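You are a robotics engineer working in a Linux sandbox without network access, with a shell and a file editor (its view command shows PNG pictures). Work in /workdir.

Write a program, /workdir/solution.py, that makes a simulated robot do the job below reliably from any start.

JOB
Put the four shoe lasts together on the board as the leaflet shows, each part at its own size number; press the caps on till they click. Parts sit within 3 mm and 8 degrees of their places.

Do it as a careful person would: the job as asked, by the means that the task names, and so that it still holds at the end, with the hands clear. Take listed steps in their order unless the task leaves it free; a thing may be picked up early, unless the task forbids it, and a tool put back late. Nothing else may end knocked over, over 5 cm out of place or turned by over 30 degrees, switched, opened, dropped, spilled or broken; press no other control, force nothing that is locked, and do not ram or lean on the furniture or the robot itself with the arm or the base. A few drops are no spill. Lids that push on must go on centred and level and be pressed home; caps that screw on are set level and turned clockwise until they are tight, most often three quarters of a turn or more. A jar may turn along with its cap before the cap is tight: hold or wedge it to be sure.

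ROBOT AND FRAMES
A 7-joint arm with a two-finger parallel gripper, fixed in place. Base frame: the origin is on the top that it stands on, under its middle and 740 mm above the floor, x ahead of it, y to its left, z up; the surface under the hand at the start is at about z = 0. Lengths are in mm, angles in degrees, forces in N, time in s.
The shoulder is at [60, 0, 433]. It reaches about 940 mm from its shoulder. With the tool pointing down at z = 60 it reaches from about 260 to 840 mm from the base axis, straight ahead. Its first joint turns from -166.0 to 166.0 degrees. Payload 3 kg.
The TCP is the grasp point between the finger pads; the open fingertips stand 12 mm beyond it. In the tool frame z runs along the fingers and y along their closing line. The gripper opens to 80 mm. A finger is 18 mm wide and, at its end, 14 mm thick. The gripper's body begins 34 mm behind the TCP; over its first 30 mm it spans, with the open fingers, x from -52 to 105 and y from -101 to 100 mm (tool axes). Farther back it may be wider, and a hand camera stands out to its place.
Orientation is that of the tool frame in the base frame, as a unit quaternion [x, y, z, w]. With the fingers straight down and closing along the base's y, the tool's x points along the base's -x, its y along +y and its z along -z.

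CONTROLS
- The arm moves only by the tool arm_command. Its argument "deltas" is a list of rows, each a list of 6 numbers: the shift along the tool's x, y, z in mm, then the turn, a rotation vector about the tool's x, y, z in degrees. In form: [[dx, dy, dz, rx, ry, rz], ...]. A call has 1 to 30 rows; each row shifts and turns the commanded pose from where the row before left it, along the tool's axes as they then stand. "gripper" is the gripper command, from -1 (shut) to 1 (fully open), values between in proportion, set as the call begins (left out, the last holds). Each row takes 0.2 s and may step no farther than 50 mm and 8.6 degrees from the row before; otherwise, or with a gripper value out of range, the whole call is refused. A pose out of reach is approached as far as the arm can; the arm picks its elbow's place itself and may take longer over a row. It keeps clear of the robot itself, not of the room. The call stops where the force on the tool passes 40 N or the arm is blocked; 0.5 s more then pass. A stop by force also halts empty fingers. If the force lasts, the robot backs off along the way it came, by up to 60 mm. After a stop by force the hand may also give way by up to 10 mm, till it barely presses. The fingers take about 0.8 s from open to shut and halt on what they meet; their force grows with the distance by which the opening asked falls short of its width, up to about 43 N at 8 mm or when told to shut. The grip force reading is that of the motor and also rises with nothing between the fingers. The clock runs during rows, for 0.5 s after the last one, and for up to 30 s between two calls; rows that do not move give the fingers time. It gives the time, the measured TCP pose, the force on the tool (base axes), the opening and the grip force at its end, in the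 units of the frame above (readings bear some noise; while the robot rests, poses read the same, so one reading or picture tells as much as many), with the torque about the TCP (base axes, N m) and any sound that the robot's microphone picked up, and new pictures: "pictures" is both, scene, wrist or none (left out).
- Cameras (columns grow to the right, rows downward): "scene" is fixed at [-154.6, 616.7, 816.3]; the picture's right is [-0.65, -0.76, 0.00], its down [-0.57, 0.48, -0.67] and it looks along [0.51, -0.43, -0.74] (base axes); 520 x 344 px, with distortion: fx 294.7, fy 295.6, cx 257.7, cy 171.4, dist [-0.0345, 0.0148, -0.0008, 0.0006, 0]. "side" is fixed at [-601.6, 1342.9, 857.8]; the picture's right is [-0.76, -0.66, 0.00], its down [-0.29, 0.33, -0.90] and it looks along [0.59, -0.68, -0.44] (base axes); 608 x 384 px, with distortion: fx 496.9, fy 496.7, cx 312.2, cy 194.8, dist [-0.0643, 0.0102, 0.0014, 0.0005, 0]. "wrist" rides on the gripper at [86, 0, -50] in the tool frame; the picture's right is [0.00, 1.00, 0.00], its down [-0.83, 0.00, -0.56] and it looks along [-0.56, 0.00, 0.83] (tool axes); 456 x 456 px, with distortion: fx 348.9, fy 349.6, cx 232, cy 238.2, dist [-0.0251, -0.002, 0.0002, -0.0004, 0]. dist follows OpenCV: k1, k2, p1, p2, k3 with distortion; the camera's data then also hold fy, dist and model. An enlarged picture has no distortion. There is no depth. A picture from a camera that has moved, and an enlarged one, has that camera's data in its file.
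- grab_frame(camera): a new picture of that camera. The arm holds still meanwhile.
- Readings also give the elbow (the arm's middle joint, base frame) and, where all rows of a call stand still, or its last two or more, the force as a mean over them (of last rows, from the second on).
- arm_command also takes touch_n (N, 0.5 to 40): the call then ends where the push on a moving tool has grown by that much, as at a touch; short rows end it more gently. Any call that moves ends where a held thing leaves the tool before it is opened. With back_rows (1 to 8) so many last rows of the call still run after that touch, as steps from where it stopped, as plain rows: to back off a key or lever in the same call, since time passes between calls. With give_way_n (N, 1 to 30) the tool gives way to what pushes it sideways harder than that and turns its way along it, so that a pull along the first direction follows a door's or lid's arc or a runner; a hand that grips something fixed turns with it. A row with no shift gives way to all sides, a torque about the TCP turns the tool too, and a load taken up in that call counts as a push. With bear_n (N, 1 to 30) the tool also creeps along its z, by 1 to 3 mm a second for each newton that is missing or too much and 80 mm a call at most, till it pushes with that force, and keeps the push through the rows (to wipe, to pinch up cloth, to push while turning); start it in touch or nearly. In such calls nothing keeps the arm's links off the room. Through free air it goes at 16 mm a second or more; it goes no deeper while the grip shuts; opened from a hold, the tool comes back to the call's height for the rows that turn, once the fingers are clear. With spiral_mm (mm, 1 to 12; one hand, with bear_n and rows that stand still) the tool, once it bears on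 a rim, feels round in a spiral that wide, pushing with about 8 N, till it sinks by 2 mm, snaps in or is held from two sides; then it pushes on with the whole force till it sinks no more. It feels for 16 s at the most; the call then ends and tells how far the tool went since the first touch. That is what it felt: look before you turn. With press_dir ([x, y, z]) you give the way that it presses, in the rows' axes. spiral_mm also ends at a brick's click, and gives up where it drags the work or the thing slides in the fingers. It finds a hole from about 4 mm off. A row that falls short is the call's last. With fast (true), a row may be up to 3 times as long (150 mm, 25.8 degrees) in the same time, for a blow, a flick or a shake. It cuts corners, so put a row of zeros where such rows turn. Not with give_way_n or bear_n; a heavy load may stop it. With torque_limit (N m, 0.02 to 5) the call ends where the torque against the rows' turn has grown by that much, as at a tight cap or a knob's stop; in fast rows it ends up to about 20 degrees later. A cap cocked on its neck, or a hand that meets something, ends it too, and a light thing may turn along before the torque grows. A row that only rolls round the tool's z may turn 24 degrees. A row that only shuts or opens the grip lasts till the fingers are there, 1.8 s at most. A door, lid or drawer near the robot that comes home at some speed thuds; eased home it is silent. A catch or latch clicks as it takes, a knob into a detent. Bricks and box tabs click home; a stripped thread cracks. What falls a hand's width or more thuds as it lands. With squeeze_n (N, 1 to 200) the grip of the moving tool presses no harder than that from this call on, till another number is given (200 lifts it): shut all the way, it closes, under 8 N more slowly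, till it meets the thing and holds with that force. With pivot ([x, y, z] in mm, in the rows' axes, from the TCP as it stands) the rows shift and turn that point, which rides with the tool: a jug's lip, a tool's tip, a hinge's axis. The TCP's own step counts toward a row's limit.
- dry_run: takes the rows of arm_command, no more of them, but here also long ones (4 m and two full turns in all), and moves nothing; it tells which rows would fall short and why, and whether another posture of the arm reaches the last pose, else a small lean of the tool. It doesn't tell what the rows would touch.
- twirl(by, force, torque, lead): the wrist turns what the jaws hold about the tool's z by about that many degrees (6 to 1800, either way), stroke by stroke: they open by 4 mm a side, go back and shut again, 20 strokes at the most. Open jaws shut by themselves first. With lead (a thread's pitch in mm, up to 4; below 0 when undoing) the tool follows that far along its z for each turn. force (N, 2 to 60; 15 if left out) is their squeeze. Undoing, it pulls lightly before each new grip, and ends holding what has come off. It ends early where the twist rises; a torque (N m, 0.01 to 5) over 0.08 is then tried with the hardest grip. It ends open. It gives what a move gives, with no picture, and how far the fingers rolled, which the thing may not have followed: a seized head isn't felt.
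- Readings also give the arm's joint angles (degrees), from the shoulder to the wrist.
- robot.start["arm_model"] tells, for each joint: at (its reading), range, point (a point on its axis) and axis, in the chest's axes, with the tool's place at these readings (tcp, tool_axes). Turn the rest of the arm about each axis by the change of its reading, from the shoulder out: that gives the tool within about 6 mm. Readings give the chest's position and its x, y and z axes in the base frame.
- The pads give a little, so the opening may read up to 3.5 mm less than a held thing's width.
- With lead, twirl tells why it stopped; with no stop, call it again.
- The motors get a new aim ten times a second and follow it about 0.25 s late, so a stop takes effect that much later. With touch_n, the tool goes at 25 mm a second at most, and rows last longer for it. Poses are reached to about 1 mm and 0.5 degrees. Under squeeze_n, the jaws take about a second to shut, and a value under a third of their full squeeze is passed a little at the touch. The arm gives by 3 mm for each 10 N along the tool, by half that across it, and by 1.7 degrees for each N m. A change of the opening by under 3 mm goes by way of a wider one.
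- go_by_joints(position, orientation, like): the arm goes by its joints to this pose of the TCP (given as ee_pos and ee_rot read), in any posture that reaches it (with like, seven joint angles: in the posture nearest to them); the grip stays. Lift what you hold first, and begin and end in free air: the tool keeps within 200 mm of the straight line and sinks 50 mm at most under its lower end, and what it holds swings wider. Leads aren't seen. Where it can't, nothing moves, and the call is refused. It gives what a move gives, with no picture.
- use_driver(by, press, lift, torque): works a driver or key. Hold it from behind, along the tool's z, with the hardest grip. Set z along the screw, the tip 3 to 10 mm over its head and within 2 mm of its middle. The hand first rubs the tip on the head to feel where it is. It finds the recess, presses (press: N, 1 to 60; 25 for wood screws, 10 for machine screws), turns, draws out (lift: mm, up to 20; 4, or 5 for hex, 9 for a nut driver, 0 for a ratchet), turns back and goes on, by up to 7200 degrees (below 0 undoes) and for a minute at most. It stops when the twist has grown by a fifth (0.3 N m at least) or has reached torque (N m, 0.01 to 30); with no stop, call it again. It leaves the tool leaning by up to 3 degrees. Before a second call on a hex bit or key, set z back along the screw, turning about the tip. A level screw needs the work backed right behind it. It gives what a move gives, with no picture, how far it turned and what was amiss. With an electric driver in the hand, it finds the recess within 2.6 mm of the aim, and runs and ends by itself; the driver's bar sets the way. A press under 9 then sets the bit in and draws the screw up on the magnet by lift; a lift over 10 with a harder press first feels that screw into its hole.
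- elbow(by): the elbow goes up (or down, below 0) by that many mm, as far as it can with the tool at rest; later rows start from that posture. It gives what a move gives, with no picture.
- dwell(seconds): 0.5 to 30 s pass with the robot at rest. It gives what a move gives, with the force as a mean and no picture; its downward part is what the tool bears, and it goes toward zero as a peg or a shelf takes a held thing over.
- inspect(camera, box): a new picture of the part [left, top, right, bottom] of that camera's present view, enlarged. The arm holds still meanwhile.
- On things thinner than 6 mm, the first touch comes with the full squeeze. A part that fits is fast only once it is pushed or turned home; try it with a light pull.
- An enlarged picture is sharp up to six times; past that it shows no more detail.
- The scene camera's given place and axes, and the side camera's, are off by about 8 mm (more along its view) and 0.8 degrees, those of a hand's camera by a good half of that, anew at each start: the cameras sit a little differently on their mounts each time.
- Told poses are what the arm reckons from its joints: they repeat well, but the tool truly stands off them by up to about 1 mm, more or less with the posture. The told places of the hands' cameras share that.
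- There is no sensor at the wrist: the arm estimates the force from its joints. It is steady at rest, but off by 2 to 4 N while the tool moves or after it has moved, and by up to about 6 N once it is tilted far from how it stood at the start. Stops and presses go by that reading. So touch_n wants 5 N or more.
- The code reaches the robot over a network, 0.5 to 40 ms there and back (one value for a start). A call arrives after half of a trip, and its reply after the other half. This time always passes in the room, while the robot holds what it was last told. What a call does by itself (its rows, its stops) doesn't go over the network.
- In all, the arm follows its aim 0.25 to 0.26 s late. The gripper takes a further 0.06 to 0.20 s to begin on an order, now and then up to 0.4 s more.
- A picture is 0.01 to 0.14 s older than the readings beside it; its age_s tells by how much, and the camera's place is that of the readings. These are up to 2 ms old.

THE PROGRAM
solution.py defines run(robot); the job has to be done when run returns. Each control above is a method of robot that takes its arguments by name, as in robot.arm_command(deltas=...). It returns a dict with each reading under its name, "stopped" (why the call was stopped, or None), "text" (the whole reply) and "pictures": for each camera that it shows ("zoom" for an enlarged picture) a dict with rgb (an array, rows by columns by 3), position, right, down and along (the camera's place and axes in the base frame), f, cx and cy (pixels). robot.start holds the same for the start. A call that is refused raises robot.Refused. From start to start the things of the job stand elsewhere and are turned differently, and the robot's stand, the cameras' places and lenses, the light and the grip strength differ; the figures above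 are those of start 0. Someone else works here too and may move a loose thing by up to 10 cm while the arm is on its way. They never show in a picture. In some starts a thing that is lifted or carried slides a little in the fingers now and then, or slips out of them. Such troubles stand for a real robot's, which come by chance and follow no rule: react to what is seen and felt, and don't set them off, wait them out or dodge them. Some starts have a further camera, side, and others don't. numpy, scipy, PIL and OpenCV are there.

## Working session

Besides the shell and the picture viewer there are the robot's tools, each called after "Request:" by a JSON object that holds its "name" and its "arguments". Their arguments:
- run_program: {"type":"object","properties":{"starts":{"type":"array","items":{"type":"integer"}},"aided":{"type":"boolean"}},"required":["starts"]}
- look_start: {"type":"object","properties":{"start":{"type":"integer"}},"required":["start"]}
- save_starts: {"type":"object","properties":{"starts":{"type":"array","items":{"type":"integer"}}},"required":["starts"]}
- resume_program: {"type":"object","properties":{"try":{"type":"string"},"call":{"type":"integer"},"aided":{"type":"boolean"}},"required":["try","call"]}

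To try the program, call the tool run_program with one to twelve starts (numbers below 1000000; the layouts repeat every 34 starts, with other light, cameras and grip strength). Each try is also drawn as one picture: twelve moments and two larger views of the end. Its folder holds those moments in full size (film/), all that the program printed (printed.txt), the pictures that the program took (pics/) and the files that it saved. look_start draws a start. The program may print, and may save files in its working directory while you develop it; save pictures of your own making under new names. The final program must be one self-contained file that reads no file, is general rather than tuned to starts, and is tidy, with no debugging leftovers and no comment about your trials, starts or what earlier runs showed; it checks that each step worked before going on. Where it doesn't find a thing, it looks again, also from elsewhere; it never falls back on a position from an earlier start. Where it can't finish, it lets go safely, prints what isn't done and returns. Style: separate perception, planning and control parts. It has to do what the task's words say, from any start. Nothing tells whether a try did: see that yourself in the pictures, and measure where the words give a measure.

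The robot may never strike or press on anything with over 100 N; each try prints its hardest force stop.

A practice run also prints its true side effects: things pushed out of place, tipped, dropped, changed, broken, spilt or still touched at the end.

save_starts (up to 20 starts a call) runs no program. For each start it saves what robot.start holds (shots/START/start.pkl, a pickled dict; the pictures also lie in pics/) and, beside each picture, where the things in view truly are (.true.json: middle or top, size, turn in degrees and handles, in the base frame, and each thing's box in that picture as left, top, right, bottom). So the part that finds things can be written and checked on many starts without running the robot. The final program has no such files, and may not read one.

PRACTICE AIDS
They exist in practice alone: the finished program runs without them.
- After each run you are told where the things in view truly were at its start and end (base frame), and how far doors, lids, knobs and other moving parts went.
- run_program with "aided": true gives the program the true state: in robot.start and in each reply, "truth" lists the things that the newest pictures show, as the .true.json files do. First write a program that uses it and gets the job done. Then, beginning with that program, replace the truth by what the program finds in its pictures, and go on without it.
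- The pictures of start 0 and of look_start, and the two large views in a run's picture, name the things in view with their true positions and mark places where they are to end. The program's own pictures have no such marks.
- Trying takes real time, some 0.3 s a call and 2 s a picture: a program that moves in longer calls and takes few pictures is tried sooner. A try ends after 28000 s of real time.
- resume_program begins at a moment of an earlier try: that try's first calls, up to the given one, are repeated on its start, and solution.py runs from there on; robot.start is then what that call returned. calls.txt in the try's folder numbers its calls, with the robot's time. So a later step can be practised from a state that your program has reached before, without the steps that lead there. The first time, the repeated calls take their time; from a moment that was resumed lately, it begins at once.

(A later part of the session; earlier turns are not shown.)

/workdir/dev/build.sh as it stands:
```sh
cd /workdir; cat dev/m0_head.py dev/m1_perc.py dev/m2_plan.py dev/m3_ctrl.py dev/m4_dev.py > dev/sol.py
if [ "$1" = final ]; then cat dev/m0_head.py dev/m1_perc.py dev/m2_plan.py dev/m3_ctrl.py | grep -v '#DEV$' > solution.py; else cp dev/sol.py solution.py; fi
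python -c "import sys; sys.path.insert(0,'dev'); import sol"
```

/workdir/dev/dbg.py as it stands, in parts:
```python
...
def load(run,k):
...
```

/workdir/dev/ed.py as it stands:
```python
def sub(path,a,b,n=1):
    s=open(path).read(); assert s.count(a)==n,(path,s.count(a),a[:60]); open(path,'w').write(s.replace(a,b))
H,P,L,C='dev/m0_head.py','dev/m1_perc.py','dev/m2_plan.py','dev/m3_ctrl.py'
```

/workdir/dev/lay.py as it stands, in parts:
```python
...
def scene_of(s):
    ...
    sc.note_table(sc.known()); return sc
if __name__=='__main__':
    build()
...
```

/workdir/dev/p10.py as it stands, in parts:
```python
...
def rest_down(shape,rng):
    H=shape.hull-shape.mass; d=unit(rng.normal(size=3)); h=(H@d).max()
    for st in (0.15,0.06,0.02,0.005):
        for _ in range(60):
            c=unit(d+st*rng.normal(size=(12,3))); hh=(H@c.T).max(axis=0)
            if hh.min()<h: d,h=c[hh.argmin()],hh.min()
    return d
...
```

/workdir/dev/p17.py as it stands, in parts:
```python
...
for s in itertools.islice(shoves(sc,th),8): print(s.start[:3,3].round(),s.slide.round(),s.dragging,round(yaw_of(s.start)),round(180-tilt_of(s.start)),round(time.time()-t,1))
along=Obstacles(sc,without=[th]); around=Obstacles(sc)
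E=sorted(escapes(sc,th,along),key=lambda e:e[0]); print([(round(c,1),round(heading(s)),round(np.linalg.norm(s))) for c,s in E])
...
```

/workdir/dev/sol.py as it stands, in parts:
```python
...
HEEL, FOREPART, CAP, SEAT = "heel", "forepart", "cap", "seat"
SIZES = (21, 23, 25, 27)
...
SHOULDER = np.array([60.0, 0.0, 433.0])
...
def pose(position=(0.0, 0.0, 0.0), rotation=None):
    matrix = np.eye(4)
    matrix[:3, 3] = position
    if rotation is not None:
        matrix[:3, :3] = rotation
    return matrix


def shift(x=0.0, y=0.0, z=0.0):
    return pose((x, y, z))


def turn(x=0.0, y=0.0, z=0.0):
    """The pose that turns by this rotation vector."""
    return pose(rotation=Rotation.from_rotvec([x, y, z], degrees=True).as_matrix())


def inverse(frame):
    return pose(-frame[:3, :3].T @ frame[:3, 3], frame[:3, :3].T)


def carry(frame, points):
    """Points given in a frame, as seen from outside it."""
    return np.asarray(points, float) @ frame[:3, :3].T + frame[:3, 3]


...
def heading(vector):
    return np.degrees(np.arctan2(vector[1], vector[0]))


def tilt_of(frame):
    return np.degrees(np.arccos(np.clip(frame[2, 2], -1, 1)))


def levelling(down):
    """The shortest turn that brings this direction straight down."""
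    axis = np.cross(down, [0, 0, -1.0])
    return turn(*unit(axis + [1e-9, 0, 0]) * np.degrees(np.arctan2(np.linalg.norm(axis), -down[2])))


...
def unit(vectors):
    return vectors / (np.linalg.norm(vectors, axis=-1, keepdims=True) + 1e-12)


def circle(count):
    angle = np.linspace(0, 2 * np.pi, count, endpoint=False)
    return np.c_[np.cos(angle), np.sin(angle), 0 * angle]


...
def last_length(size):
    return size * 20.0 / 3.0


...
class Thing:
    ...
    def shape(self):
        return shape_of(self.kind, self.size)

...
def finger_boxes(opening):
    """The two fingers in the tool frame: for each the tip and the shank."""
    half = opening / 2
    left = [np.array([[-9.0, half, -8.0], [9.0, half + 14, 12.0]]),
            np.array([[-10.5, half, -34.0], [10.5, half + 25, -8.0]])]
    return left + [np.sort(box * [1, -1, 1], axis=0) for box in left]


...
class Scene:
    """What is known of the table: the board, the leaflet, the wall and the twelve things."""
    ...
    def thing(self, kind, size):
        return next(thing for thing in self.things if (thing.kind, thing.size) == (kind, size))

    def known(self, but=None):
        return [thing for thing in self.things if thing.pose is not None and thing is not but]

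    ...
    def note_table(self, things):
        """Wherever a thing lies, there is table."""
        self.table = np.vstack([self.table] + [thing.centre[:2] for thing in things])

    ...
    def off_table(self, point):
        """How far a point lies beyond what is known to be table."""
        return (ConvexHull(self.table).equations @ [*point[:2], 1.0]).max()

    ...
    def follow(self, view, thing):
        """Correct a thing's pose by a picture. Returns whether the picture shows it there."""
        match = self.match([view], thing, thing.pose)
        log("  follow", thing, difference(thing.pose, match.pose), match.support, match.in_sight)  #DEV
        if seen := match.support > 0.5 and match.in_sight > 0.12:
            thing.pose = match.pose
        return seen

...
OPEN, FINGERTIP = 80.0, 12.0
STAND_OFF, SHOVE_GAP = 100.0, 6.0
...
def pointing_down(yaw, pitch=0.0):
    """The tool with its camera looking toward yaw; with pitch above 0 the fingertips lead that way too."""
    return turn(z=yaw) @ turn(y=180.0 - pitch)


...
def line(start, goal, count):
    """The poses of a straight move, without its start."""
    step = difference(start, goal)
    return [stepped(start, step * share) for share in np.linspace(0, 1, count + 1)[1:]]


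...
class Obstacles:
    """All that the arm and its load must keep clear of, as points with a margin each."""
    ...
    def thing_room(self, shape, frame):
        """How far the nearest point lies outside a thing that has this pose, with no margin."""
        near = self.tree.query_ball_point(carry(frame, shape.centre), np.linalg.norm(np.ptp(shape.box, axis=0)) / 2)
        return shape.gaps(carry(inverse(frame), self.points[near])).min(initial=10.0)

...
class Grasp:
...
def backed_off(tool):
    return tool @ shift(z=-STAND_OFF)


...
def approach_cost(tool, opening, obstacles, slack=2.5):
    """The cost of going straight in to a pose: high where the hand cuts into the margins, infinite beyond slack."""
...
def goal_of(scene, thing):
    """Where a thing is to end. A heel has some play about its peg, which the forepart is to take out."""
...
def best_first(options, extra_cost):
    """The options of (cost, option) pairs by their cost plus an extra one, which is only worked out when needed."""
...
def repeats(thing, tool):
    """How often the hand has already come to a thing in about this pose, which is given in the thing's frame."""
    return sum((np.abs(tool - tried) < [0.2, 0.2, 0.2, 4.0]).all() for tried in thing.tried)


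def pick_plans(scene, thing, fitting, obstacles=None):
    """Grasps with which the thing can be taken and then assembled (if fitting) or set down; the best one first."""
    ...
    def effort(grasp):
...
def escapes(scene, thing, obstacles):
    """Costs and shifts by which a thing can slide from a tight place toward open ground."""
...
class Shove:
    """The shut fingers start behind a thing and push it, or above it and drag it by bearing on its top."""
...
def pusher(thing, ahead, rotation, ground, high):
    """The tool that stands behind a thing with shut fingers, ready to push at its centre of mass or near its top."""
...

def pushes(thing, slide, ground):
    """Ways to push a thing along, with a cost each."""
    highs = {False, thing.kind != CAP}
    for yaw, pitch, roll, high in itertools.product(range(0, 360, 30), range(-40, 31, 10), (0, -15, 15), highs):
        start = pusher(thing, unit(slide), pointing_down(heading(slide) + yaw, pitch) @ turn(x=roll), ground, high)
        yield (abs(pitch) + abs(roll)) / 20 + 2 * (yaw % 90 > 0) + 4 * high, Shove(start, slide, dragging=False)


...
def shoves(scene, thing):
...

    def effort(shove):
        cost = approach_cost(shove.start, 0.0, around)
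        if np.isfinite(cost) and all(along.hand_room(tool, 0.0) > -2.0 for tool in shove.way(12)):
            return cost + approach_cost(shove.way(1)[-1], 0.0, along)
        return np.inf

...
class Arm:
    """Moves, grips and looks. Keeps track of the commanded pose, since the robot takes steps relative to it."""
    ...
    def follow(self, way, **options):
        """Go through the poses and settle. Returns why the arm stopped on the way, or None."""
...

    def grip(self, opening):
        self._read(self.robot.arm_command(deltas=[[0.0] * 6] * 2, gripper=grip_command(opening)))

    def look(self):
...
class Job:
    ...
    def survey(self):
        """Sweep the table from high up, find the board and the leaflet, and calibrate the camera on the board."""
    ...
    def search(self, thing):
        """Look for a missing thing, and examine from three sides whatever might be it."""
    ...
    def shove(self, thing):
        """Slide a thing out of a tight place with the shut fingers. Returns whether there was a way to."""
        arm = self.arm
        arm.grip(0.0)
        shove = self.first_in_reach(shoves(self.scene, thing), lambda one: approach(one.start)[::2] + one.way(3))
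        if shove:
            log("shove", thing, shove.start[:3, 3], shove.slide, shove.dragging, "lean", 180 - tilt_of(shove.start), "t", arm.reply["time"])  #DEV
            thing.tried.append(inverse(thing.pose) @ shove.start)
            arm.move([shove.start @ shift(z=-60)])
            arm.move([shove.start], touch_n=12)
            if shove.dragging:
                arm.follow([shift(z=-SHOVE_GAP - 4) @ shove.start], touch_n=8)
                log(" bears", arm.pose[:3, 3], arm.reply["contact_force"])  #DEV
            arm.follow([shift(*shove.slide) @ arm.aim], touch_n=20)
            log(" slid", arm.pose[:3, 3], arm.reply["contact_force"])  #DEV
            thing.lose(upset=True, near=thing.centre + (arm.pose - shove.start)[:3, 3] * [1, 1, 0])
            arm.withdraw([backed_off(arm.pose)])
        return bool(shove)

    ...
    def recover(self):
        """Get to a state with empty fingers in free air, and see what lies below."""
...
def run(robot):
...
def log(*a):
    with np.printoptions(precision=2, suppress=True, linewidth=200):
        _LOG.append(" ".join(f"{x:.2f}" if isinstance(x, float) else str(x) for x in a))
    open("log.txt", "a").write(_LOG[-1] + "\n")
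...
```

```bash
cd /workdir && python - <<'EOF'
import sys; sys.path.insert(0,'dev')
from ed import *
s=open(L).read(); i=s.index('def pushes(thing, slide, ground):'); j=s.index('    def effort(shove):')
s=s[:i]+'''def pushers(scene, thing, ahead):
    """Costs and poses of the shut fingers behind a thing that is to slide in this direction."""
    highs = {False, thing.kind != CAP}
    for yaw, pitch, roll, high in itertools.product(range(0, 360, 30), range(-40, 31, 10), (0, -15, 15), highs):
        tool = pusher(thing, ahead, pointing_down(heading(ahead) + yaw, pitch) @ turn(x=roll), scene.ground, high)
        yield (abs(pitch) + abs(roll)) / 20 + 2 * (yaw % 90 > 0) + 4 * high, tool


def draggers(scene, thing):
    """Costs and poses of the shut fingers with their lowest edge just above a flat spot on a thing's top."""
    skin = carry(thing.pose, thing.shape.skin)
    for along in (0.18, -0.17) if thing.kind == FOREPART else (0.0,):
        spot = carry(thing.pose, thing.shape.mass + [along * last_length(thing.size), 0, 0])
        top = skin[(skin[:, 2] - np.linalg.norm((skin - spot)[:, :2], axis=1)).argmax()] + [0, 0, SHOVE_GAP]
        for yaw, pitch, roll, share in itertools.product(range(0, 360, 15), range(-45, 41, 5), (0, -20, 20), (1, 0.5)):
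            tool = shift(*top) @ pointing_down(heading(scene.wall[:, 0]) + yaw, pitch) @ turn(x=roll)
            edge = share * np.sign(tool[2, :2].round(3)) * finger_boxes(0.0)[0][1, :2]
            yield abs(pitch) / 20 + abs(roll) / 10 + top[2] / 15 + 4 * (1 - share), tool @ shift(*edge, -FINGERTIP)


def shoves(scene, thing):
    """Ways to free a thing that no grasp reaches; the best one first."""
    around, along = Obstacles(scene), Obstacles(scene, without=[thing])

    def with_repeats(stances):
        return [(cost + 2.5 * repeats(thing, inverse(thing.pose) @ tool), tool) for cost, tool in stances]

    above = best_first(with_repeats(draggers(scene, thing)), lambda tool: approach_cost(tool, 0.0, around))
    above = with_repeats((7 + rank / 4, tool) for rank, tool in enumerate(itertools.islice(above, 16)))
    options = [(cost + extra, Shove(tool, slide, dragging))
               for cost, slide in sorted(escapes(scene, thing, along), key=lambda escape: escape[0])[:30]
               for dragging, stances in ((False, with_repeats(pushers(scene, thing, unit(slide)))), (True, above))
               for extra, tool in stances]

'''+s[j:]
open(L,'w').write(s)
s=open('dev/p17.py').read(); open('dev/p17.py','w').write(s[:s.index('along=Obstacles')])
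EOF
sh dev/build.sh; export OMP_NUM_THREADS=1 OPENBLAS_NUM_THREADS=1; python dev/p17.py
```

```text
-0.5838572535307698 -178.0 180.0
0 [[-9.0, 0.0, -0.0], [9.0, 0.0, 0.0]]
20 [[0.0, 0.0, 0.0], [16.9, 0.0, 6.2]]
-20 [[-16.9, 0.0, 6.2], [0.0, 0.0, 0.0]]
[ 661. -268.   73.] [-85. -85.   0.] True 0 44 10.4
[ 661. -268.   73.] [-104.  -60.    0.] True 0 44 10.4
[ 661. -268.   73.] [-80.   0.   0.] True 0 44 10.8
[ 661. -268.   73.] [-77. -21.   0.] True 0 44 10.9
[ 661. -268.   73.] [ -80. -139.    0.] True 0 44 11.3
[ 661. -268.   73.] [-113. -113.    0.] True 0 44 11.3
[ 661. -268.   73.] [-139.  -80.    0.] True 0 44 11.3
[ 661. -268.   73.] [-100. -173.    0.] True 0 44 11.9
```

Request:
{"name": "run_program", "arguments": {"starts": [3422]}}

```text
start 3422: the program ran to its end; ended at 822 s after 591 calls; force stops 0; side effects: none; picture: runs/037_start3422/film.png
truly, at the start (base frame, mm): heel block middle [205.0, -243.0, 30.0], turned 45.0 degrees; last forepart middle [293.0, 314.0, 25.0], turned 159.0 degrees; heel block middle [440.0, 425.0, 32.0], turned -29.0 degrees; last forepart middle [621.0, -317.0, 27.0], turned 22.0 degrees; heel block middle [440.0, -489.0, 33.0], turned -4.0 degrees; last forepart middle [208.0, 507.0, 28.0], turned 159.0 degrees; heel block middle [104.0, 405.0, 35.0], turned 50.0 degrees; last forepart middle [378.0, -230.0, 30.0], turned -89.0 degrees; size cap middle [177.0, 250.0, 6.0], turned 37.0 degrees; size cap middle [527.0, -219.0, 6.0], turned -71.0 degrees; size cap middle [521.0, -259.0, 6.0], turned 174.0 degrees; size cap middle [531.0, 506.0, 6.0], turned -56.0 degrees; leaflet middle [568.0, 61.0, 133.0], turned -88.0 degrees
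truly, at the end (base frame, mm): heel block middle [388.0, 168.0, 44.0], turned -89.0 degrees; last forepart middle [322.0, 168.0, 39.0], turned -90.0 degrees; heel block middle [391.0, 76.0, 46.0], turned -90.0 degrees; last forepart middle [318.0, 77.0, 41.0], turned -90.0 degrees; heel block middle [393.0, -16.0, 47.0], turned -90.0 degrees; last forepart middle [313.0, -15.0, 42.0], turned -90.0 degrees; heel block middle [396.0, -108.0, 49.0], turned -90.0 degrees; last forepart middle [310.0, -107.0, 44.0], turned -90.0 degrees; size cap middle [393.0, 168.0, 75.0], turned -152.0 degrees; size cap middle [397.0, 76.0, 78.0], turned -171.0 degrees; size cap middle [400.0, -16.0, 81.0], turned 74.0 degrees; size cap middle [403.0, -108.0, 84.0], turned 144.0 degrees; leaflet middle [568.0, 61.0, 133.0], turned -88.0 degrees
heel 27: the arm stopped: stopped in row 5: the held thing left the tool; the commanded pose is now the measured one
forepart 27: the arm stopped: stopped in row 5: the held thing left the tool; the commanded pose is now the measured one
forepart 23: it is not between the fingers
All four lasts are together.
```

```bash
cd /workdir && cat > dev/mk4.py <<'EOF'
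"""Practice overlay: take over the surveyed scene of an earlier run.  usage: mk4.py RUN_with_views 'python code on sc'"""
import sys, pickle, numpy as np
V=pickle.load(open(f'runs/{sys.argv[1]}/views.pkl','rb')); v=next(v for v in V[12:] if v['state'] and all(t[2] is not None for t in v['state']['things'])); st=v['state']
A=lambda a:f"np.array({np.asarray(a).tolist()})"
print(f'''
def _survey(self):
    self.arm.mount_error, self.arm.gains = {A(v['mount'])}, {A(v['gains'])}
    sc = self.scene = Scene({A(st['board'])}, {A(st['leaflet'])}, {A(st['wall'])})
    for th, p in zip(sc.things, {A([t[2] for t in st['things']])}): th.pose = p
    sc.note_table(sc.known())
{sys.argv[2]}
Job.survey = _survey
''')
EOF
python dev/mk4.py 037_start3422 '
    for th in sc.things:
        if th.kind != CAP: th.pose, th.placed = goal_of(sc, th), True
        else: th.failures = ATTEMPTS
    sc.thing(FOREPART, 23).lose(upset=True, near=np.array([640., -250, 0]))
Job.inspect = lambda self: True' > dev/x4.py && cat dev/sol.py dev/x4.py > solution.py && python -c "import ast;ast.parse(open('solution.py').read())"
```

```text
(no output)
```

Request:
{"name": "resume_program", "arguments": {"try": "036_start3422", "call": 341}}

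```text
start 3422: the program ran to its end; ended at 1111 s after 394 calls; force stops 0; side effects: none; picture: runs/038_start3422/film.png
truly, at the start (base frame, mm): heel block middle [205.0, -243.0, 30.0], turned 45.0 degrees; last forepart middle [293.0, 314.0, 25.0], turned 159.0 degrees; heel block middle [440.0, 425.0, 32.0], turned -29.0 degrees; last forepart middle [621.0, -317.0, 27.0], turned 22.0 degrees; heel block middle [440.0, -489.0, 33.0], turned -4.0 degrees; last forepart middle [208.0, 507.0, 28.0], turned 159.0 degrees; heel block middle [104.0, 405.0, 35.0], turned 50.0 degrees; last forepart middle [378.0, -230.0, 30.0], turned -89.0 degrees; size cap middle [177.0, 250.0, 6.0], turned 37.0 degrees; size cap middle [527.0, -219.0, 6.0], turned -71.0 degrees; size cap middle [521.0, -259.0, 6.0], turned 174.0 degrees; size cap middle [531.0, 506.0, 6.0], turned -56.0 degrees; leaflet middle [568.0, 61.0, 133.0], turned -88.0 degrees
truly, at the end (base frame, mm): heel block middle [388.0, 168.0, 44.0], turned -90.0 degrees; last forepart middle [321.0, 169.0, 39.0], turned -90.0 degrees; heel block middle [390.0, 76.0, 46.0], turned -90.0 degrees; last forepart middle [316.0, 77.0, 41.0], turned -90.0 degrees; heel block middle [393.0, -16.0, 47.0], turned -91.0 degrees; last forepart middle [314.0, -14.0, 42.0], turned -90.0 degrees; heel block middle [396.0, -108.0, 49.0], turned -90.0 degrees; last forepart middle [309.0, -107.0, 44.0], turned -90.0 degrees; size cap middle [177.0, 250.0, 6.0], turned 37.0 degrees; size cap middle [381.0, -308.0, 6.0], turned -43.0 degrees; size cap middle [521.0, -259.0, 6.0], turned 174.0 degrees; size cap middle [531.0, 506.0, 6.0], turned -56.0 degrees; leaflet middle [568.0, 61.0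, 133.0], turned -88.0 degrees
forepart 23: something is in the way
Not done: cap 21, cap 23, cap 25, cap 27
```

```bash
cd /workdir; grep -v "^  \[\|  follow" runs/038_start3422/log.txt | cut -c1-200 | head -120
```

```text
search forepart 23 [ 640. -250.    0.] False [ 649.05 -248.36   25.  ]
 identify forepart 23 [0.96] 0.66 [ 660.35 -288.8     1.44]
shove forepart 23 [ 651.28 -218.49   46.41] [-69.28 -40.01   0.  ] True lean 39.67 t 441.90
 STOP [-67.  68.  43. 111.  12.   2. -69.] [650.8, -218.0, 40.9] [-0.9, -1.0, 0.5] 0.00 stopped in row 2: the force on the tool changed by as much as was aske
 bears [ 650.8 -218.    40.9] [-0.9, -1.0, 0.5]
 slid [ 581.7 -257.8   40.3] [-1.8, -0.6, -0.4]
 relax [-92.2  54.5  49.7 129.5   8.8   8.6 -73.1] [ 527.7 -292.4  116.5]
search forepart 23 [ 586.34 -281.94   26.95] False [ 648.86 -251.51   25.  ]
 identify forepart 23 [0.97] 1.35 [ 659.54 -291.32    1.5 ]
 identify cap 23 0.00 False
search cap 23 [ 382.09 -308.81    5.5 ] True []
shove forepart 23 [ 648.26 -231.34   42.94] [-69.28 -40.01   0.  ] True lean 45.00 t 489.90
 STOP [-31.  54.   6. 102.  94.  32.  34.] [647.6, -231.3, 41.2] [-1.3, 0.6, -0.3] 0.00 stopped in row 1: the force on the tool changed by as much as was aske
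 bears [ 647.6 -231.3   41.2] [-1.3, 0.6, -0.3]
 slid [ 579.  -271.2   41.2] [1.6, 1.1, 0.8]
 relax [-41.   36.6  -0.5 121.7  86.   42.4  31.4] [ 518.2 -306.4  111.3]
search forepart 23 [ 584.08 -285.14   26.95] False [ 639.77 -260.27   25.  ]
 relax [-73.4  37.   35.9 116.3 -10.6  32.4 -80.1] [ 554.36 -348.79  186.78]
 identify forepart 23 [0.98] 1.08 [ 654.11 -299.01    1.8 ]
 identify cap 23 0.00 False
search cap 23 [ 381.81 -308.91    5.5 ] True []
 WRIST no [ 561.17 -260.07   37.08] [10 10 10 10 10 10 10 10 10 10 10 -4 10 10 10]
 WRIST no [ 561.17 -260.07   37.08] [10 10 10 10 10 10 10 10 10 10 10 -4 10 10 10]
 WRIST no [ 569.17 -279.36   37.08] [10 10 10 10 10 10 10 10 10 10 10 -4 10 10 10]
 WRIST no [ 569.17 -279.36   37.08] [10 10 10 10 10 10 10 10 10 10 10 -4 10 10 10]
 WRIST no [ 581.88 -295.93   37.08] [10 10 10 10 10 10 10 10 10 10 10 -4 10 10 10]
 WRIST no [ 581.88 -295.93   37.08] [10 10 10 10 10 10 10 10 10 10 10 -4 10 10 10]
shove forepart 23 [ 637.18 -239.69   43.06] [-77.27 -20.71   0.  ] True lean 40.00 t 546.90
 STOP [ -63.   74.   36.   83. -163.  -13.  -88.] [636.7, -238.1, 41.0] [-2.6, 0.5, 0.7] 0.00 stopped in row 2: the force on the tool changed by as much as was aske
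 bears [ 636.7 -238.1   41. ] [-2.6, 0.5, 0.7]
 slid [ 560.1 -258.9   40.6] [-0.5, -0.2, 0.1]
 relax [ -89.6   58.6   38.4  113.7 -139.9  -11.9 -123.1] [ 497.7 -275.8  116.2]
search forepart 23 [ 565.9  -273.2    26.95] False [ 638.35 -260.31   25.  ]
 identify forepart 23 [0.97] 1.25 [ 653.64 -299.26    1.94]
 WRIST no [ 560.33 -260.35   37.08] [10 10 10 10 10 10 -7 10 10 10]
 WRIST no [ 560.33 -260.35   37.08] [10 10 10 10 10 10 -7 10 10 10]
 WRIST no [ 568.32 -279.64   37.08] [10 10 10 10 10 10 -7 10 10 10]
 WRIST no [ 568.32 -279.64   37.08] [10 10 10 10 10 10 -7 10 10 10]
 WRIST no [ 581.04 -296.21   37.08] [10 10 10 10 10 10 -7 10 10 10]
 WRIST no [ 581.04 -296.21   37.08] [10 10 10 10 10 10 -7 10 10 10]
 WRIST no [ 566.09 -267.04   40.5 ] [ 10  10  10  10  10  10 -14   0  10  10]
 WRIST no [ 566.09 -267.04   40.5 ] [ 10  10  10  10  10  10 -14   0  10  10]
 WRIST no [ 574.08 -286.34   40.5 ] [ 10  10  10  10  10  10 -14   1  10  10]
 WRIST no [ 574.08 -286.34   40.5 ] [ 10  10  10  10  10  10 -14   1  10  10]
 WRIST no [ 586.8 -302.9   40.5] [ 10  10  10  10  10  10 -14   1  10  10]
 WRIST no [ 586.8 -302.9   40.5] [ 10  10  10  10  10  10 -14   1  10  10]
 WRIST no [ 563.36 -246.34   40.5 ] [ 10  10  10  10  10  10 -14  -2  10  10]
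 WRIST no [ 563.36 -246.34   40.5 ] [ 10  10  10  10  10  10 -14  -2  10  10]
 WRIST no [ 577.61 -343.56   37.08] [10 10 10 10 10 10 -7 10 10 10]
 WRIST no [ 577.61 -343.56   37.08] [10 10 10 10 10 10 -7 10 10 10]
 fold [-15.5  26.7 -14.9 117.8  10.8  36.9 -68.3] [-78.94  45.14  44.14 132.65 -15.42  -5.55 -48.5 ] [ 560.33 -260.35   37.08]
shove forepart 23 [ 637.6  -239.63   43.08] [-77.27 -20.71   0.  ] True lean 35.00 t 601.00
 STOP [-62.  64.  32. 114. -14. -11. -51.] [637.9, -240.0, 42.1] [-1.8, 0.3, -0.1] 0.00 stopped in row 2: the force on the tool changed by as much as was aske
 bears [ 637.9 -240.    42.1] [-1.8, 0.3, -0.1]
 slid [ 561.  -260.5   42.1] [-1.9, -0.5, -0.9]
 relax [-88.7  49.   41.5 138.8 -24.   -9.9 -52.2] [ 504.9 -275.6  123.5]
search forepart 23 [ 565.62 -275.1    26.95] False [ 638.47 -260.79   25.  ]
 identify forepart 23 [0.97] 1.65 [ 653.67 -299.95    2.24]
 WRIST no [ 565.91 -267.73   40.5 ] [ 10  10  10  10  10  10 -10   3  10  10]
 WRIST no [ 565.91 -267.73   40.5 ] [ 10  10  10  10  10  10 -10   3  10  10]
 WRIST no [ 573.9  -287.02   40.5 ] [ 10  10  10  10  10  10 -10   6  10  10]
 WRIST no [ 573.9  -287.02   40.5 ] [ 10  10  10  10  10  10 -10   6  10  10]
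 WRIST no [ 586.61 -303.59   40.5 ] [ 10  10  10  10  10  10 -10   6  10  10]
 WRIST no [ 586.61 -303.59   40.5 ] [ 10  10  10  10  10  10 -10   6  10  10]
 WRIST no [ 563.18 -247.02   40.5 ] [ 10  10  10  10  10  10 -10   3  10  10]
 WRIST no [ 563.18 -247.02   40.5 ] [ 10  10  10  10  10  10 -10   3  10  10]
 WRIST no [ 580.81 -296.78   37.08] [10 10 10 10 10 10 -4 10 10 10]
 WRIST no [ 580.81 -296.78   37.08] [10 10 10 10 10 10 -4 10 10 10]
 WRIST no [ 568.09 -280.21   37.08] [10 10 10 10 10 10 -4 10 10 10]
 WRIST no [ 568.09 -280.21   37.08] [10 10 10 10 10 10 -4 10 10 10]
 WRIST no [ 560.1  -260.92   37.08] [10 10 10 10 10 10 -4 10 10 10]
 WRIST no [ 560.1  -260.92   37.08] [10 10 10 10 10 10 -4 10 10 10]
 WRIST no [ 582.49 -288.22   40.5 ] [ 10  10  10  10  10  10  10  10 -12   3  10  10]
 WRIST no [ 582.49 -288.22   40.5 ] [ 10  10  10  10  10  10  10  10 -12   3  10  10]
 fold [-31.8  25.8   1.4 118.1  -1.1  36.  -60.3] [-74.24  43.12  38.89 132.66 -22.7  -10.19 -65.  ] [ 565.91 -267.73   40.5 ]
shove forepart 23 [ 643.18 -247.02   46.5 ] [-77.27 -20.71   0.  ] True lean 35.53 t 648.10
 STOP [-57.  64.  28. 113. -20. -15. -68.] [643.9, -247.4, 42.3] [-1.9, -0.1, 0.5] 0.00 stopped in row 2: the force on the tool changed by as much as was aske
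 bears [ 643.9 -247.4   42.3] [-1.9, -0.1, 0.5]
 slid [ 566.7 -267.9   42.2] [-1.3, 0.3, -0.8]
search forepart 23 [ 565.62 -275.79   26.95] False [ 629.96 -265.03   25.  ]
 identify forepart 23 [0.96] 1.38 [ 645.86 -303.9     1.78]
 WRIST no [ 575.34 -293.03   40.45] [10 10 10 10 10 10 10 10 -8 10 10 10]
 WRIST no [ 575.34 -293.03   40.45] [10 10 10 10 10 10 10 10 -8 10 10 10]
 WRIST no [ 562.63 -276.46   40.45] [10 10 10 10 10 10 10 10 -8 10 10 10]
 WRIST no [ 562.63 -276.46   40.45] [10 10 10 10 10 10 10 10 -8 10 10 10]
 WRIST no [ 554.63 -257.17   40.45] [10 10 10 10 10 10 10 10 -8  5 10 10]
 WRIST no [ 554.63 -257.17   40.45] [10 10 10 10 10 10 10 10 -8  5 10 10]
 WRIST no [ 557.2  -272.13   40.5 ] [10 10 10 10 10 10 10 10 10 10 10 10 10 10 10 10 10 10 10 10 10 10 10 10 -4 10 10 10]
 WRIST no [ 557.2  -272.13   40.5 ] [10 10 10 10 10 10 10 10 10 10 10 10 10 10 10 10 10 10 10 10 10 10 10 10 -4 10 10 10]
shove forepart 23 [ 634.48 -251.42   46.5 ] [-77.27 -20.71   0.  ] True lean 35.53 t 696.40
 STOP [ -57.   68.   25.   86. -139.  -12. -130.] [634.1, -251.3, 42.1] [-0.7, 0.0, 0.0] 0.00 stopped in row 2: the force on the tool changed by as much as was aske
 bears [ 634.1 -251.3   42.1] [-0.7, 0.0, 0.0]
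 slid [ 556.6 -272.2   42.1] [-0.8, -0.4, -1.6]
 relax [ -84.8   52.5   36.3  114.5 -143.8   -9.4 -138.3] [ 499.1 -280.8  123.4]
search forepart 23 [ 555.72 -280.01   26.95] False [ 624.4  -267.68   25.  ]
 identify forepart 23 [0.95] 1.46 [ 642.05 -305.76    0.72]
 relax [ -8.4  27.9 -24.4 117.3  65.   42.6  63.9] [ 601.2 -282.8  226.5]
shove forepart 23 [ 621.95 -248.03   43.06] [-40.  -0.   0.] True lean 40.00 t 756.20
 STOP [-86.  82.  51. 106. -42.  22. -70.] [622.2, -248.3, 40.3] [-1.7, -1.0, -0.9] 0.00 stopped in row 2: the force on the tool changed by as much as was aske
 bears [ 622.2 -248.3   40.3] [-1.7, -1.0, -0.9]
 slid [ 581.6 -247.9   40.4] [-1.0, -1.1, -2.0]
 relax [-104.    71.6   57.4  121.2  -39.5   27.2  -73.5] [ 535.8 -292.6  116.8]
search forepart 23 [ 587.72 -261.63   26.95] False [ 623.85 -268.26   25.  ]
 identify forepart 23 [0.95] 0.56 [ 640.62 -306.79    0.28]
 relax [-25.5  25.4  -6.  118.6  56.3  36.4  67.7] [ 599.4 -283.6  226.6]
shove forepart 23 [ 628.89 -244.5    46.26] [-40.  -0.   0.] True lean 27.99 t 805.40
 STOP [-44.  57.  11. 111. -45. -13.  48.] [630.1, -244.1, 41.2] [-1.8, -1.3, -0.1] 0.00 stopped in row 2: the force on the tool changed by as much as was aske
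 bears [ 630.1 -244.1   41.2] [-1.8, -1.3, -0.1]
 slid [ 589.5 -244.3   41.2] [-0.5, -0.5, -0.6]
 relax [-53.   38.1  12.3 133.1 -50.6 -16.   48.4] [ 542.1 -246.   128.6]
search forepart 23 [ 586.8  -262.82   26.95] False [ 624.22 -268.27   25.  ]
 identify forepart 23 [0.96] 1.47 [ 641.21 -307.01    0.77]
 relax [-32.8  25.3   1.9 119.   52.5  33.9  70.1] [ 600.3 -283.4  226.2]
shove forepart 23 [ 629.21 -244.69   46.26] [-40.  -0.   0.] True lean 27.99 t 859.00
 STOP [ -42.   62.   10.   86. -139.  -14.  -37.] [629.1, -245.1, 41.1] [-1.7, -1.3, 0.9] 0.00 stopped in row 2: the force on the tool changed by as much as was aske
 bears [ 629.1 -245.1   41.1] [-1.7, -1.3, 0.9]
 slid [ 589.2 -245.2   40.4] [-1.8, -0.7, -1.1]
 relax [ -59.8   43.4   21.7  111.4 -143.8   -9.7  -39.8] [ 542.4 -246.7  128.3]
search forepart 23 [ 586.53 -263.71   26.95] False [ 625.17 -269.01   25.  ]
 identify forepart 23 [0.96] 0.27 [ 641.75 -307.34    0.22]
```

View /workdir/runs/038_start3422/film.png

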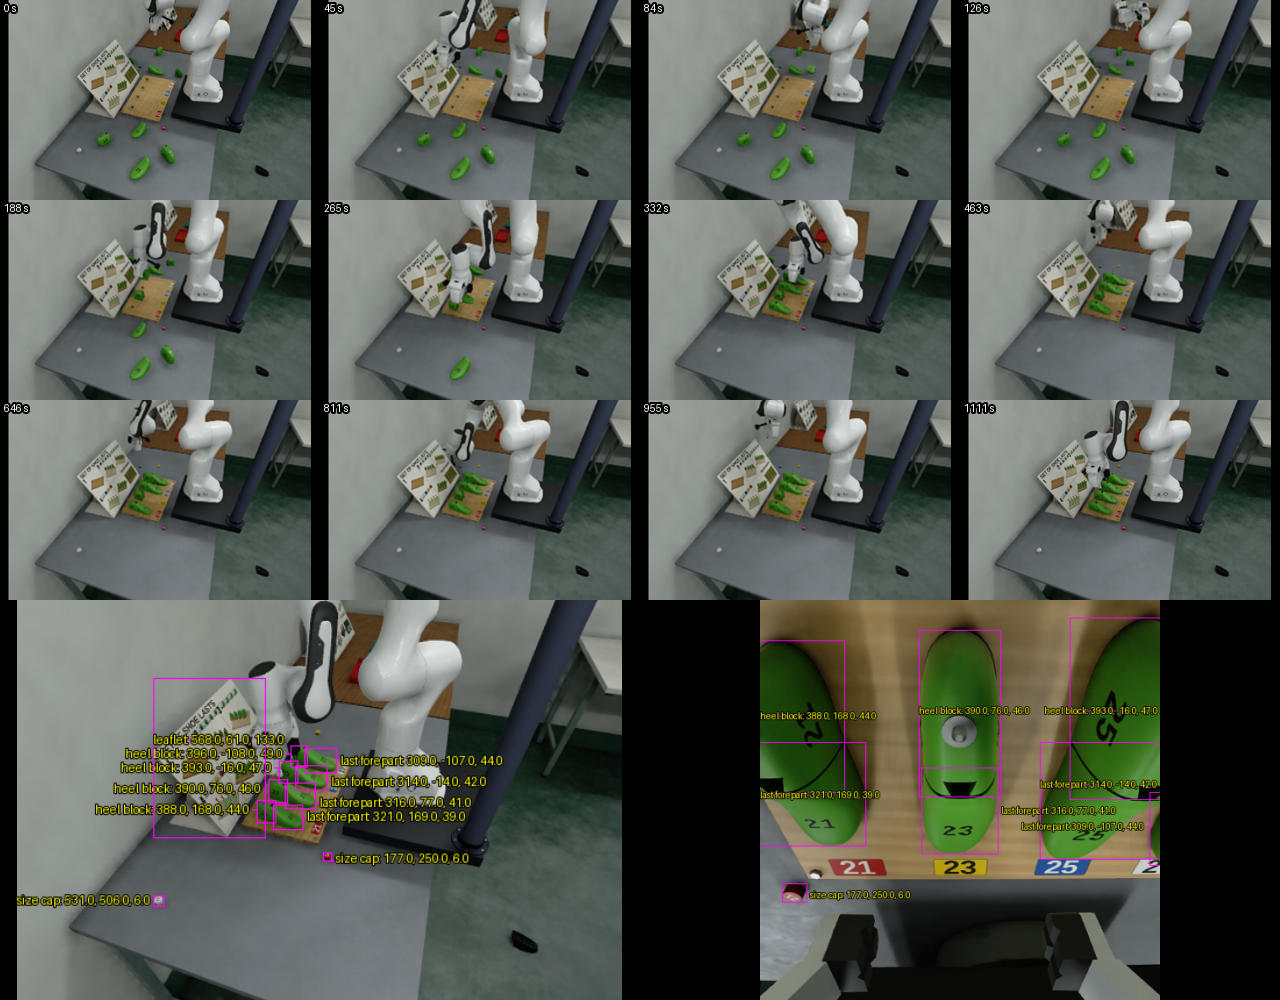

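```bash
cd /workdir && awk '$2>=438 && $2<=462' runs/038_start3422/calls.txt | tr '\n' ';'; echo; grep -v "^  \[\|  follow" runs/038_start3422/log.txt | cut -c1-200 | tail -n +121 | grep -v WRIST | head -50
```

```text
355 439.9 s dry_run;356 441.9 s arm_command;357 441.9 s dry_run;358 442.9 s arm_command;359 446.0 s arm_command;360 447.2 s arm_command;361 451.2 s arm_command;362 452.5 s arm_command;363 454.2 s arm_command;364 455.8 s go_by_joints;365 457.4 s go_by_joints;366 457.4 s dry_run;367 459.4 s arm_command;368 459.4 s grab_frame;369 459.5 s dry_run;370 461.5 s arm_command;371 461.5 s grab_frame;372 461.6 s dry_run;
shove forepart 23 [ 622.82 -240.35   46.45] [-40.  -0.   0.] True lean 31.61 t 912.80
 STOP [-69.  65.  38. 111. -14.  11. -41.] [622.5, -240.0, 41.1] [-0.2, -1.7, 0.2] 0.00 stopped in row 2: the force on the tool changed by as much as was aske
 bears [ 622.5 -240.    41.1] [-0.2, -1.7, 0.2]
 slid [ 582.7 -239.4   40.8] [-1.4, -1.3, -1.4]
 relax [-87.5  51.3  47.3 127.4 -13.4  14.9 -44. ] [ 542.4 -273.8  125.3]
search forepart 23 [ 587.15 -262.65   26.95] False [ 624.56 -269.09   25.  ]
 identify forepart 23 [0.95] 0.31 [ 642.   -307.38    0.02]
 relax [-26.7  25.4  -4.6 118.6  55.9  35.6  68.1] [ 600.5 -283.6  226.3]
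shove forepart 23 [ 626.95 -242.43   46.45] [-38.64 -10.36   0.  ] True lean 31.61 t 961.50
 STOP [-43.  62.   5.  95. -98. -20.  87.] [627.7, -242.5, 41.3] [-1.3, -1.2, 1.7] 0.00 stopped in row 2: the force on the tool changed by as much as was aske
 bears [ 627.7 -242.5   41.3] [-1.3, -1.2, 1.7]
 slid [ 589.2 -252.6   40.8] [0.3, -0.7, -0.5]
 relax [ -62.7   45.4   16.5  116.9 -103.8  -16.6   79.6] [ 538.4 -262.5  125.6]
search forepart 23 [ 589.4  -273.92   26.95] False [ 613.58 -273.07   25.  ]
 identify forepart 23 [0.96] 0.95 [ 630.95 -312.3     0.3 ]
 relax [-29.8  24.4  -2.5 120.   55.1  35.6  68.3] [ 588.7 -288.7  227.2]
shove forepart 23 [ 659.1  -326.99   32.69] [-28.29  28.28   0.  ] False lean 24.81 t 1010.40
 slid [ 630.3 -298.9   32.9] [-1.6, -2.3, -0.6]
 relax [-81.9  56.   44.  115.4 -41.8  16.1  -2.8] [ 591.3 -315.8  123.3]
search forepart 23 [ 585.27 -241.33   26.95] False [ 592.14 -256.9    25.  ]
 identify forepart 23 [0.96] 0.13 [ 601.07 -297.53   -0.04]
shove forepart 23 [ 645.23 -253.24   32.99] [-38.64 -10.36   0.  ] False lean 33.23 t 1048.40
 slid [ 605.7 -263.7   34.1] [0.3, -2.0, 1.6]
 relax [-81.   51.7  43.3 119.3   1.6  20.  -71.4] [ 564.8 -300.8  118.1]
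search forepart 23 [ 556.14 -262.31   26.95] False [ 573.42 -260.23   25.  ]
 identify forepart 23 [0.96] 1.30 [ 574.54 -301.72    1.14]
take forepart 23 [ 574.41 -301.43    0.  ] tilt 0.00 cost 5.30 lean 8.00 t 1083.50
 hover [ 0.81 -0.27  0.    0.    0.   -0.13] 0.95 0.94 [ -53.7   40.    22.3  112.9  -12.8   34.  -111.4]
TROUBLE forepart 23: something is in the way
take forepart 23 [ 574.57 -300.77    0.  ] tilt 0.00 cost 6.80 lean 8.00 t 1085.60
 hover [ 0.33 -0.25  0.    0.    0.   -0.05] 0.96 0.94 [ -53.7   40.3   21.8  111.9  -12.9   34.9 -111.2]
 at grasp [-0.08 -0.01  0.    0.    0.    0.05] 0.93 0.56
 width 44.90 46.43 25.70
 in hand [-0.33 -0.31  0.51  0.05  0.16  0.21] 0.95 0.56 44.90
 in hand [ 0.05 -0.02  0.01  0.06 -0.18  0.02] 0.98 0.56 44.90
 in hand [ 0.08  0.   -0.03  0.04 -0.24  0.  ] 0.98 0.46 44.90
 entry [-0.41  0.5   0.23  0.03  0.2  -0.34] [-1.4, -2.3, 0.0] askew [ 0.5   0.09 46.4  -0.    0.    0.14]
 STOP [ -17.   36.   13.  151.  -79.    9. -107.] [346.2, 75.7, 46.1] [-1.2, -3.6, 1.1] 44.90 stopped in row 2: the force on the tool changed by as much as was aske
 down [ 1.3   0.38  0.2   0.13 -0.29  0.45] [-1.2, -3.6, 1.1]
 confirm forepart 23 True [ 1.07  0.27 -0.    0.    0.    0.02] 1.11
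PEAK MB 192 cpu 194.70
```

```bash
cd /workdir && cat > dev/x5.py <<'EOF'


def run(robot):
    arm = Arm(robot)
    def show(tag): print(tag, arm.reply["time"], arm.reply["ee_pos"], arm.reply["contact_force"], arm.reply["stopped"], arm.reply["text"][-160:].replace("\n", " | "))
    show("start")
    start = arm.pose
    slide = np.array([-69.28, -40.0, 0.0])
    arm.follow([shift(z=-10) @ start], touch_n=8); show("touch")
    down = (-arm.aim[2, :3]).tolist()
    arm.follow([arm.aim] * 4, bear_n=8, press_dir=down); show("bear")
    arm.aim = arm.pose
    arm.follow(line(arm.aim, shift(*slide / 2) @ arm.aim, 8), bear_n=8, press_dir=down); show("slide")
    arm.aim = arm.pose
    arm.follow([shift(*slide / 2) @ arm.aim], bear_n=8, press_dir=down, touch_n=20); show("slide2")
    arm.aim = arm.pose
    arm.follow([backed_off(arm.pose)]); show("out")
    arm.grip(OPEN); arm.look()
EOF
cat dev/sol.py dev/x5.py > solution.py
```

```text
(no output)
```

Request:
{"name": "resume_program", "arguments": {"try": "038_start3422", "call": 359}}

```text
start 3422: the program ran to its end; ended at 456 s after 7 calls; force stops 0; side effects: none; picture: runs/039_start3422/film.png
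truly, at the start (base frame, mm): heel block middle [205.0, -243.0, 30.0], turned 45.0 degrees; last forepart middle [293.0, 314.0, 25.0], turned 159.0 degrees; heel block middle [440.0, 425.0, 32.0], turned -29.0 degrees; last forepart middle [621.0, -317.0, 27.0], turned 22.0 degrees; heel block middle [440.0, -489.0, 33.0], turned -4.0 degrees; last forepart middle [208.0, 507.0, 28.0], turned 159.0 degrees; heel block middle [104.0, 405.0, 35.0], turned 50.0 degrees; last forepart middle [378.0, -230.0, 30.0], turned -89.0 degrees; size cap middle [177.0, 250.0, 6.0], turned 37.0 degrees; size cap middle [527.0, -219.0, 6.0], turned -71.0 degrees; size cap middle [521.0, -259.0, 6.0], turned 174.0 degrees; size cap middle [531.0, 506.0, 6.0], turned -56.0 degrees; leaflet middle [568.0, 61.0, 133.0], turned -88.0 degrees
truly, at the end (base frame, mm): heel block middle [388.0, 168.0, 44.0], turned -90.0 degrees; last forepart middle [321.0, 169.0, 39.0], turned -90.0 degrees; heel block middle [391.0, 76.0, 46.0], turned -90.0 degrees; last forepart middle [587.0, -287.0, 27.0], turned -171.0 degrees; heel block middle [393.0, -16.0, 47.0], turned -91.0 degrees; last forepart middle [314.0, -14.0, 42.0], turned -90.0 degrees; heel block middle [396.0, -108.0, 49.0], turned -90.0 degrees; last forepart middle [309.0, -107.0, 44.0], turned -90.0 degrees; size cap middle [177.0, 250.0, 6.0], turned 37.0 degrees; size cap middle [381.0, -308.0, 6.0], turned -43.0 degrees; size cap middle [521.0, -259.0, 6.0], turned 174.0 degrees; size cap middle [531.0, 506.0, 6.0], turned -56.0 degrees; leaflet middle [568.0, 61.0, 133.0], turned -88.0 degrees
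start 446.0 [650.4, -217.9, 46.8] [-1.0, -1.3, -1.5] None ] | joints allow a turn about the tool's z of: [230.0, -200.0] | chest position: [-0.0, -0.1, 432.9] | chest axes: [[1.0, 0.0, 0.0], [0.0, 1.0, 0.0], [0.0, 0.0, 1.0]]
touch 447.2 [650.9, -218.2, 41.0] [-0.9, -1.0, 0.5] stopped in row 2: the force on the tool changed by as much as was asked; the commanded pose now lies on the row's line, as far along as the tool got  0.0, 1.0]] | stopped in row 2: the force on the tool changed by as much as was asked; the commanded pose now lies on the row's line, as far along as the tool got
bear 448.8 [651.1, -218.3, 40.7] [-3.0, 0.4, 6.7] None  a turn about the tool's z of: [230.0, -200.0] | chest position: [-0.1, -0.1, 432.9] | chest axes: [[1.0, 0.0, 0.0002], [0.0, 1.0, -0.0001], [-0.0002, 0.0001, 1.0]]
slide 451.1 [617.2, -238.6, 40.5] [-0.1, 0.5, 6.2] None  a turn about the tool's z of: [230.0, -200.0] | chest position: [-0.1, -0.1, 432.9] | chest axes: [[1.0, 0.0, 0.0002], [0.0, 1.0, -0.0001], [-0.0002, 0.0001, 1.0]]
slide2 453.4 [582.5, -257.9, 40.6] [2.0, 1.9, 7.3] None  a turn about the tool's z of: [240.0, -190.0] | chest position: [-0.1, -0.1, 432.9] | chest axes: [[1.0, 0.0, 0.0002], [0.0, 1.0, -0.0001], [-0.0002, 0.0001, 1.0]]
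out 454.7 [527.5, -292.5, 113.9] [-1.9, -1.1, -0.2] None s allow a turn about the tool's z of: [230.0, -190.0] | chest position: [-0.0, -0.1, 432.9] | chest axes: [[1.0, -0.0001, 0.0], [0.0001, 1.0, 0.0], [0.0, 0.0, 1.0]]
```

```bash
cd /workdir && python - <<'EOF'
import sys; sys.path.insert(0,'dev')
from ed import *
sub(C,'''            if shove.dragging:
                arm.follow([shift(z=-SHOVE_GAP - 4) @ shove.start], touch_n=8)
                log(" bears", arm.pose[:3, 3], arm.reply["contact_force"])  #DEV
            arm.follow([shift(*shove.slide) @ arm.aim], touch_n=20)
''','''            if not shove.dragging:
                arm.follow([shift(*shove.slide) @ shove.start], touch_n=20)
            elif arm.follow([shift(z=-2 * SHOVE_GAP) @ shove.start], touch_n=8):
                log(" bears", arm.pose[:3, 3], arm.reply["contact_force"])  #DEV
                arm.drag(shove.slide)
''')
sub(C,'''    def grip(self, opening):
''','''    def drag(self, slide):
        """Slide the fingertips along while they bear lightly on what they touch."""
        self.follow([shift(*slide) @ self.aim], touch_n=20, bear_n=7, press_dir=(-self.aim[2, :3]).tolist())
        self.aim = self.pose

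    def grip(self, opening):
''')
sub(L,'''    skin = carry(thing.pose, thing.shape.skin)
    for along in (0.18, -0.17) if thing.kind == FOREPART else (0.0,):
''','''    if thing.kind == CAP and 20 < tilt_of(thing.pose) < 160:
        return  # a cap on its rim would shoot out from under them
    skin = carry(thing.pose, thing.shape.skin)
    for along in (0.18, -0.17) if thing.kind == FOREPART else (0.0,):
''')
EOF
sh dev/build.sh
cat > dev/x6.py <<'EOF'


# practice only: drags things in the open, with various leans
_draggers = draggers
def _work(self):
    global escapes, pushers, draggers
    self.survey(); sc = self.scene; rng = np.random.default_rng(1)
    pushers = lambda *a: []
    def esc(scene, thing, obstacles):
        for ahead in circle(8):
            s = 70 * ahead
            if all(obstacles.thing_room(thing.shape, shift(*(s * k)) @ thing.pose) > 5 for k in (0.3, 0.6, 1)) and scene.off_table(thing.centre + s) < 0:
                yield rng.random(), s
    escapes = esc
    cases = [(CAP, 21, 0, 0), (CAP, 23, 30, 0), (CAP, 25, 35, 20), (CAP, 27, -30, 0), (FOREPART, 21, 35, 20), (FOREPART, 25, 30, 0), (HEEL, 23, 30, 0), (HEEL, 23, 30, 0), (FOREPART, 21, 30, 0)]
    for n, (kind, size, pitch, roll) in enumerate(cases):
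        th = self.current = sc.thing(kind, size)
        def some(scene, thing):
            all_ = [(c, t) for c, t in _draggers(scene, thing) if abs(np.degrees(np.arcsin(-t[2, 0])) - pitch * np.cos(0)) < 3 and abs(abs(np.degrees(np.arcsin(t[2, 1]))) - roll) < 6]
            if n in (4, 5): all_ = [(c, t) for c, t in all_ if t[2, 3] > 55]
            return all_
        draggers = some
        if th.pose is None: log("missing", th); continue
        was = th.centre
        try:
            ok = self.shove(th)
            if ok: self.search(th); log("RESULT", th, th.centre - was, "tilt", tilt_of(th.pose))
            else: log("RESULT none", th)
        except Trouble as e:
            log("RESULT trouble", th, e); self.recover()
Job.work = _work
EOF
cat dev/sol.py dev/x6.py > solution.py
cat > dev/p18.py <<'EOF'
"""Monte Carlo: things at rest against the wall, the leaflet or the stand."""
import sys; sys.path.insert(0,'dev')
from lay import *
from p10 import rest_down
import sol
sol.log=lambda *a:None
def drop(seed):
    rng=np.random.default_rng(seed); s=int(rng.integers(34)); sc=scene_of(s); kind=[HEEL,FOREPART,FOREPART,CAP][seed%4]
    order=[HEEL,FOREPART,CAP]; size=int(rng.choice(SIZES)); th=sc.thing(kind,size)
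    for t in sc.things:
        if t is not th and (order.index(t.kind)<order.index(kind) or (t.kind==kind and rng.random()<.5)):
            t.pose=goal_of(sc,t); t.placed=True
    ob=Obstacles(sc,without=[th],margin=0.)
    for _ in range(500):
        d=rest_down(th.shape,rng) if rng.random()<.7 else np.array([0,0,-1.])
        if d[2]<-.99: d=np.array([0,0,-1.])
        F=turn(z=rng.choice([rng.uniform(0,360),90+rng.normal()*8,-90+rng.normal()*8]))@levelling(d); H=carry(F,th.shape.hull)
        F=sc.wall@shift(-H[:,0].min()+rng.choice([0,0,rng.uniform(0,30)]),rng.choice([-1,1])*rng.uniform(230,480),-H[:,2].min())@F
        if ob.tree.query(carry(F,th.shape.skin[::3]))[0].min()<8 or np.linalg.norm(F[:2,3]-SHOULDER[:2])>760: continue
        th.pose=F; return s,sc,th
    return s,sc,None
if __name__=='__main__':
    for seed in range(int(sys.argv[1]),int(sys.argv[2])):
        s,sc,th=drop(seed); t=time.time()
        if th is None: continue
        if next(pick_plans(sc,th,True),None): r='fit'
        elif next(pick_plans(sc,th,False),None): r='loose'
        elif (v:=next(shoves(sc,th),None)): r=('drag' if v.dragging else 'push')+str(v.slide.round()[:2])
        else: r='NONE'
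        print(seed,'lay',s,th,r,'wall',carry(inverse(sc.wall),th.centre).round()[:2],'yaw',round(heading((inverse(sc.wall)@th.pose)[:,0])),'up',th.pose[2,:3].round(1),round(time.time()-t),flush=True)
EOF
export OMP_NUM_THREADS=1 OPENBLAS_NUM_THREADS=1; (nohup python dev/p18.py 0 60 > /tmp/p18a.txt 2>&1 &)
```

```text
(no output)
```

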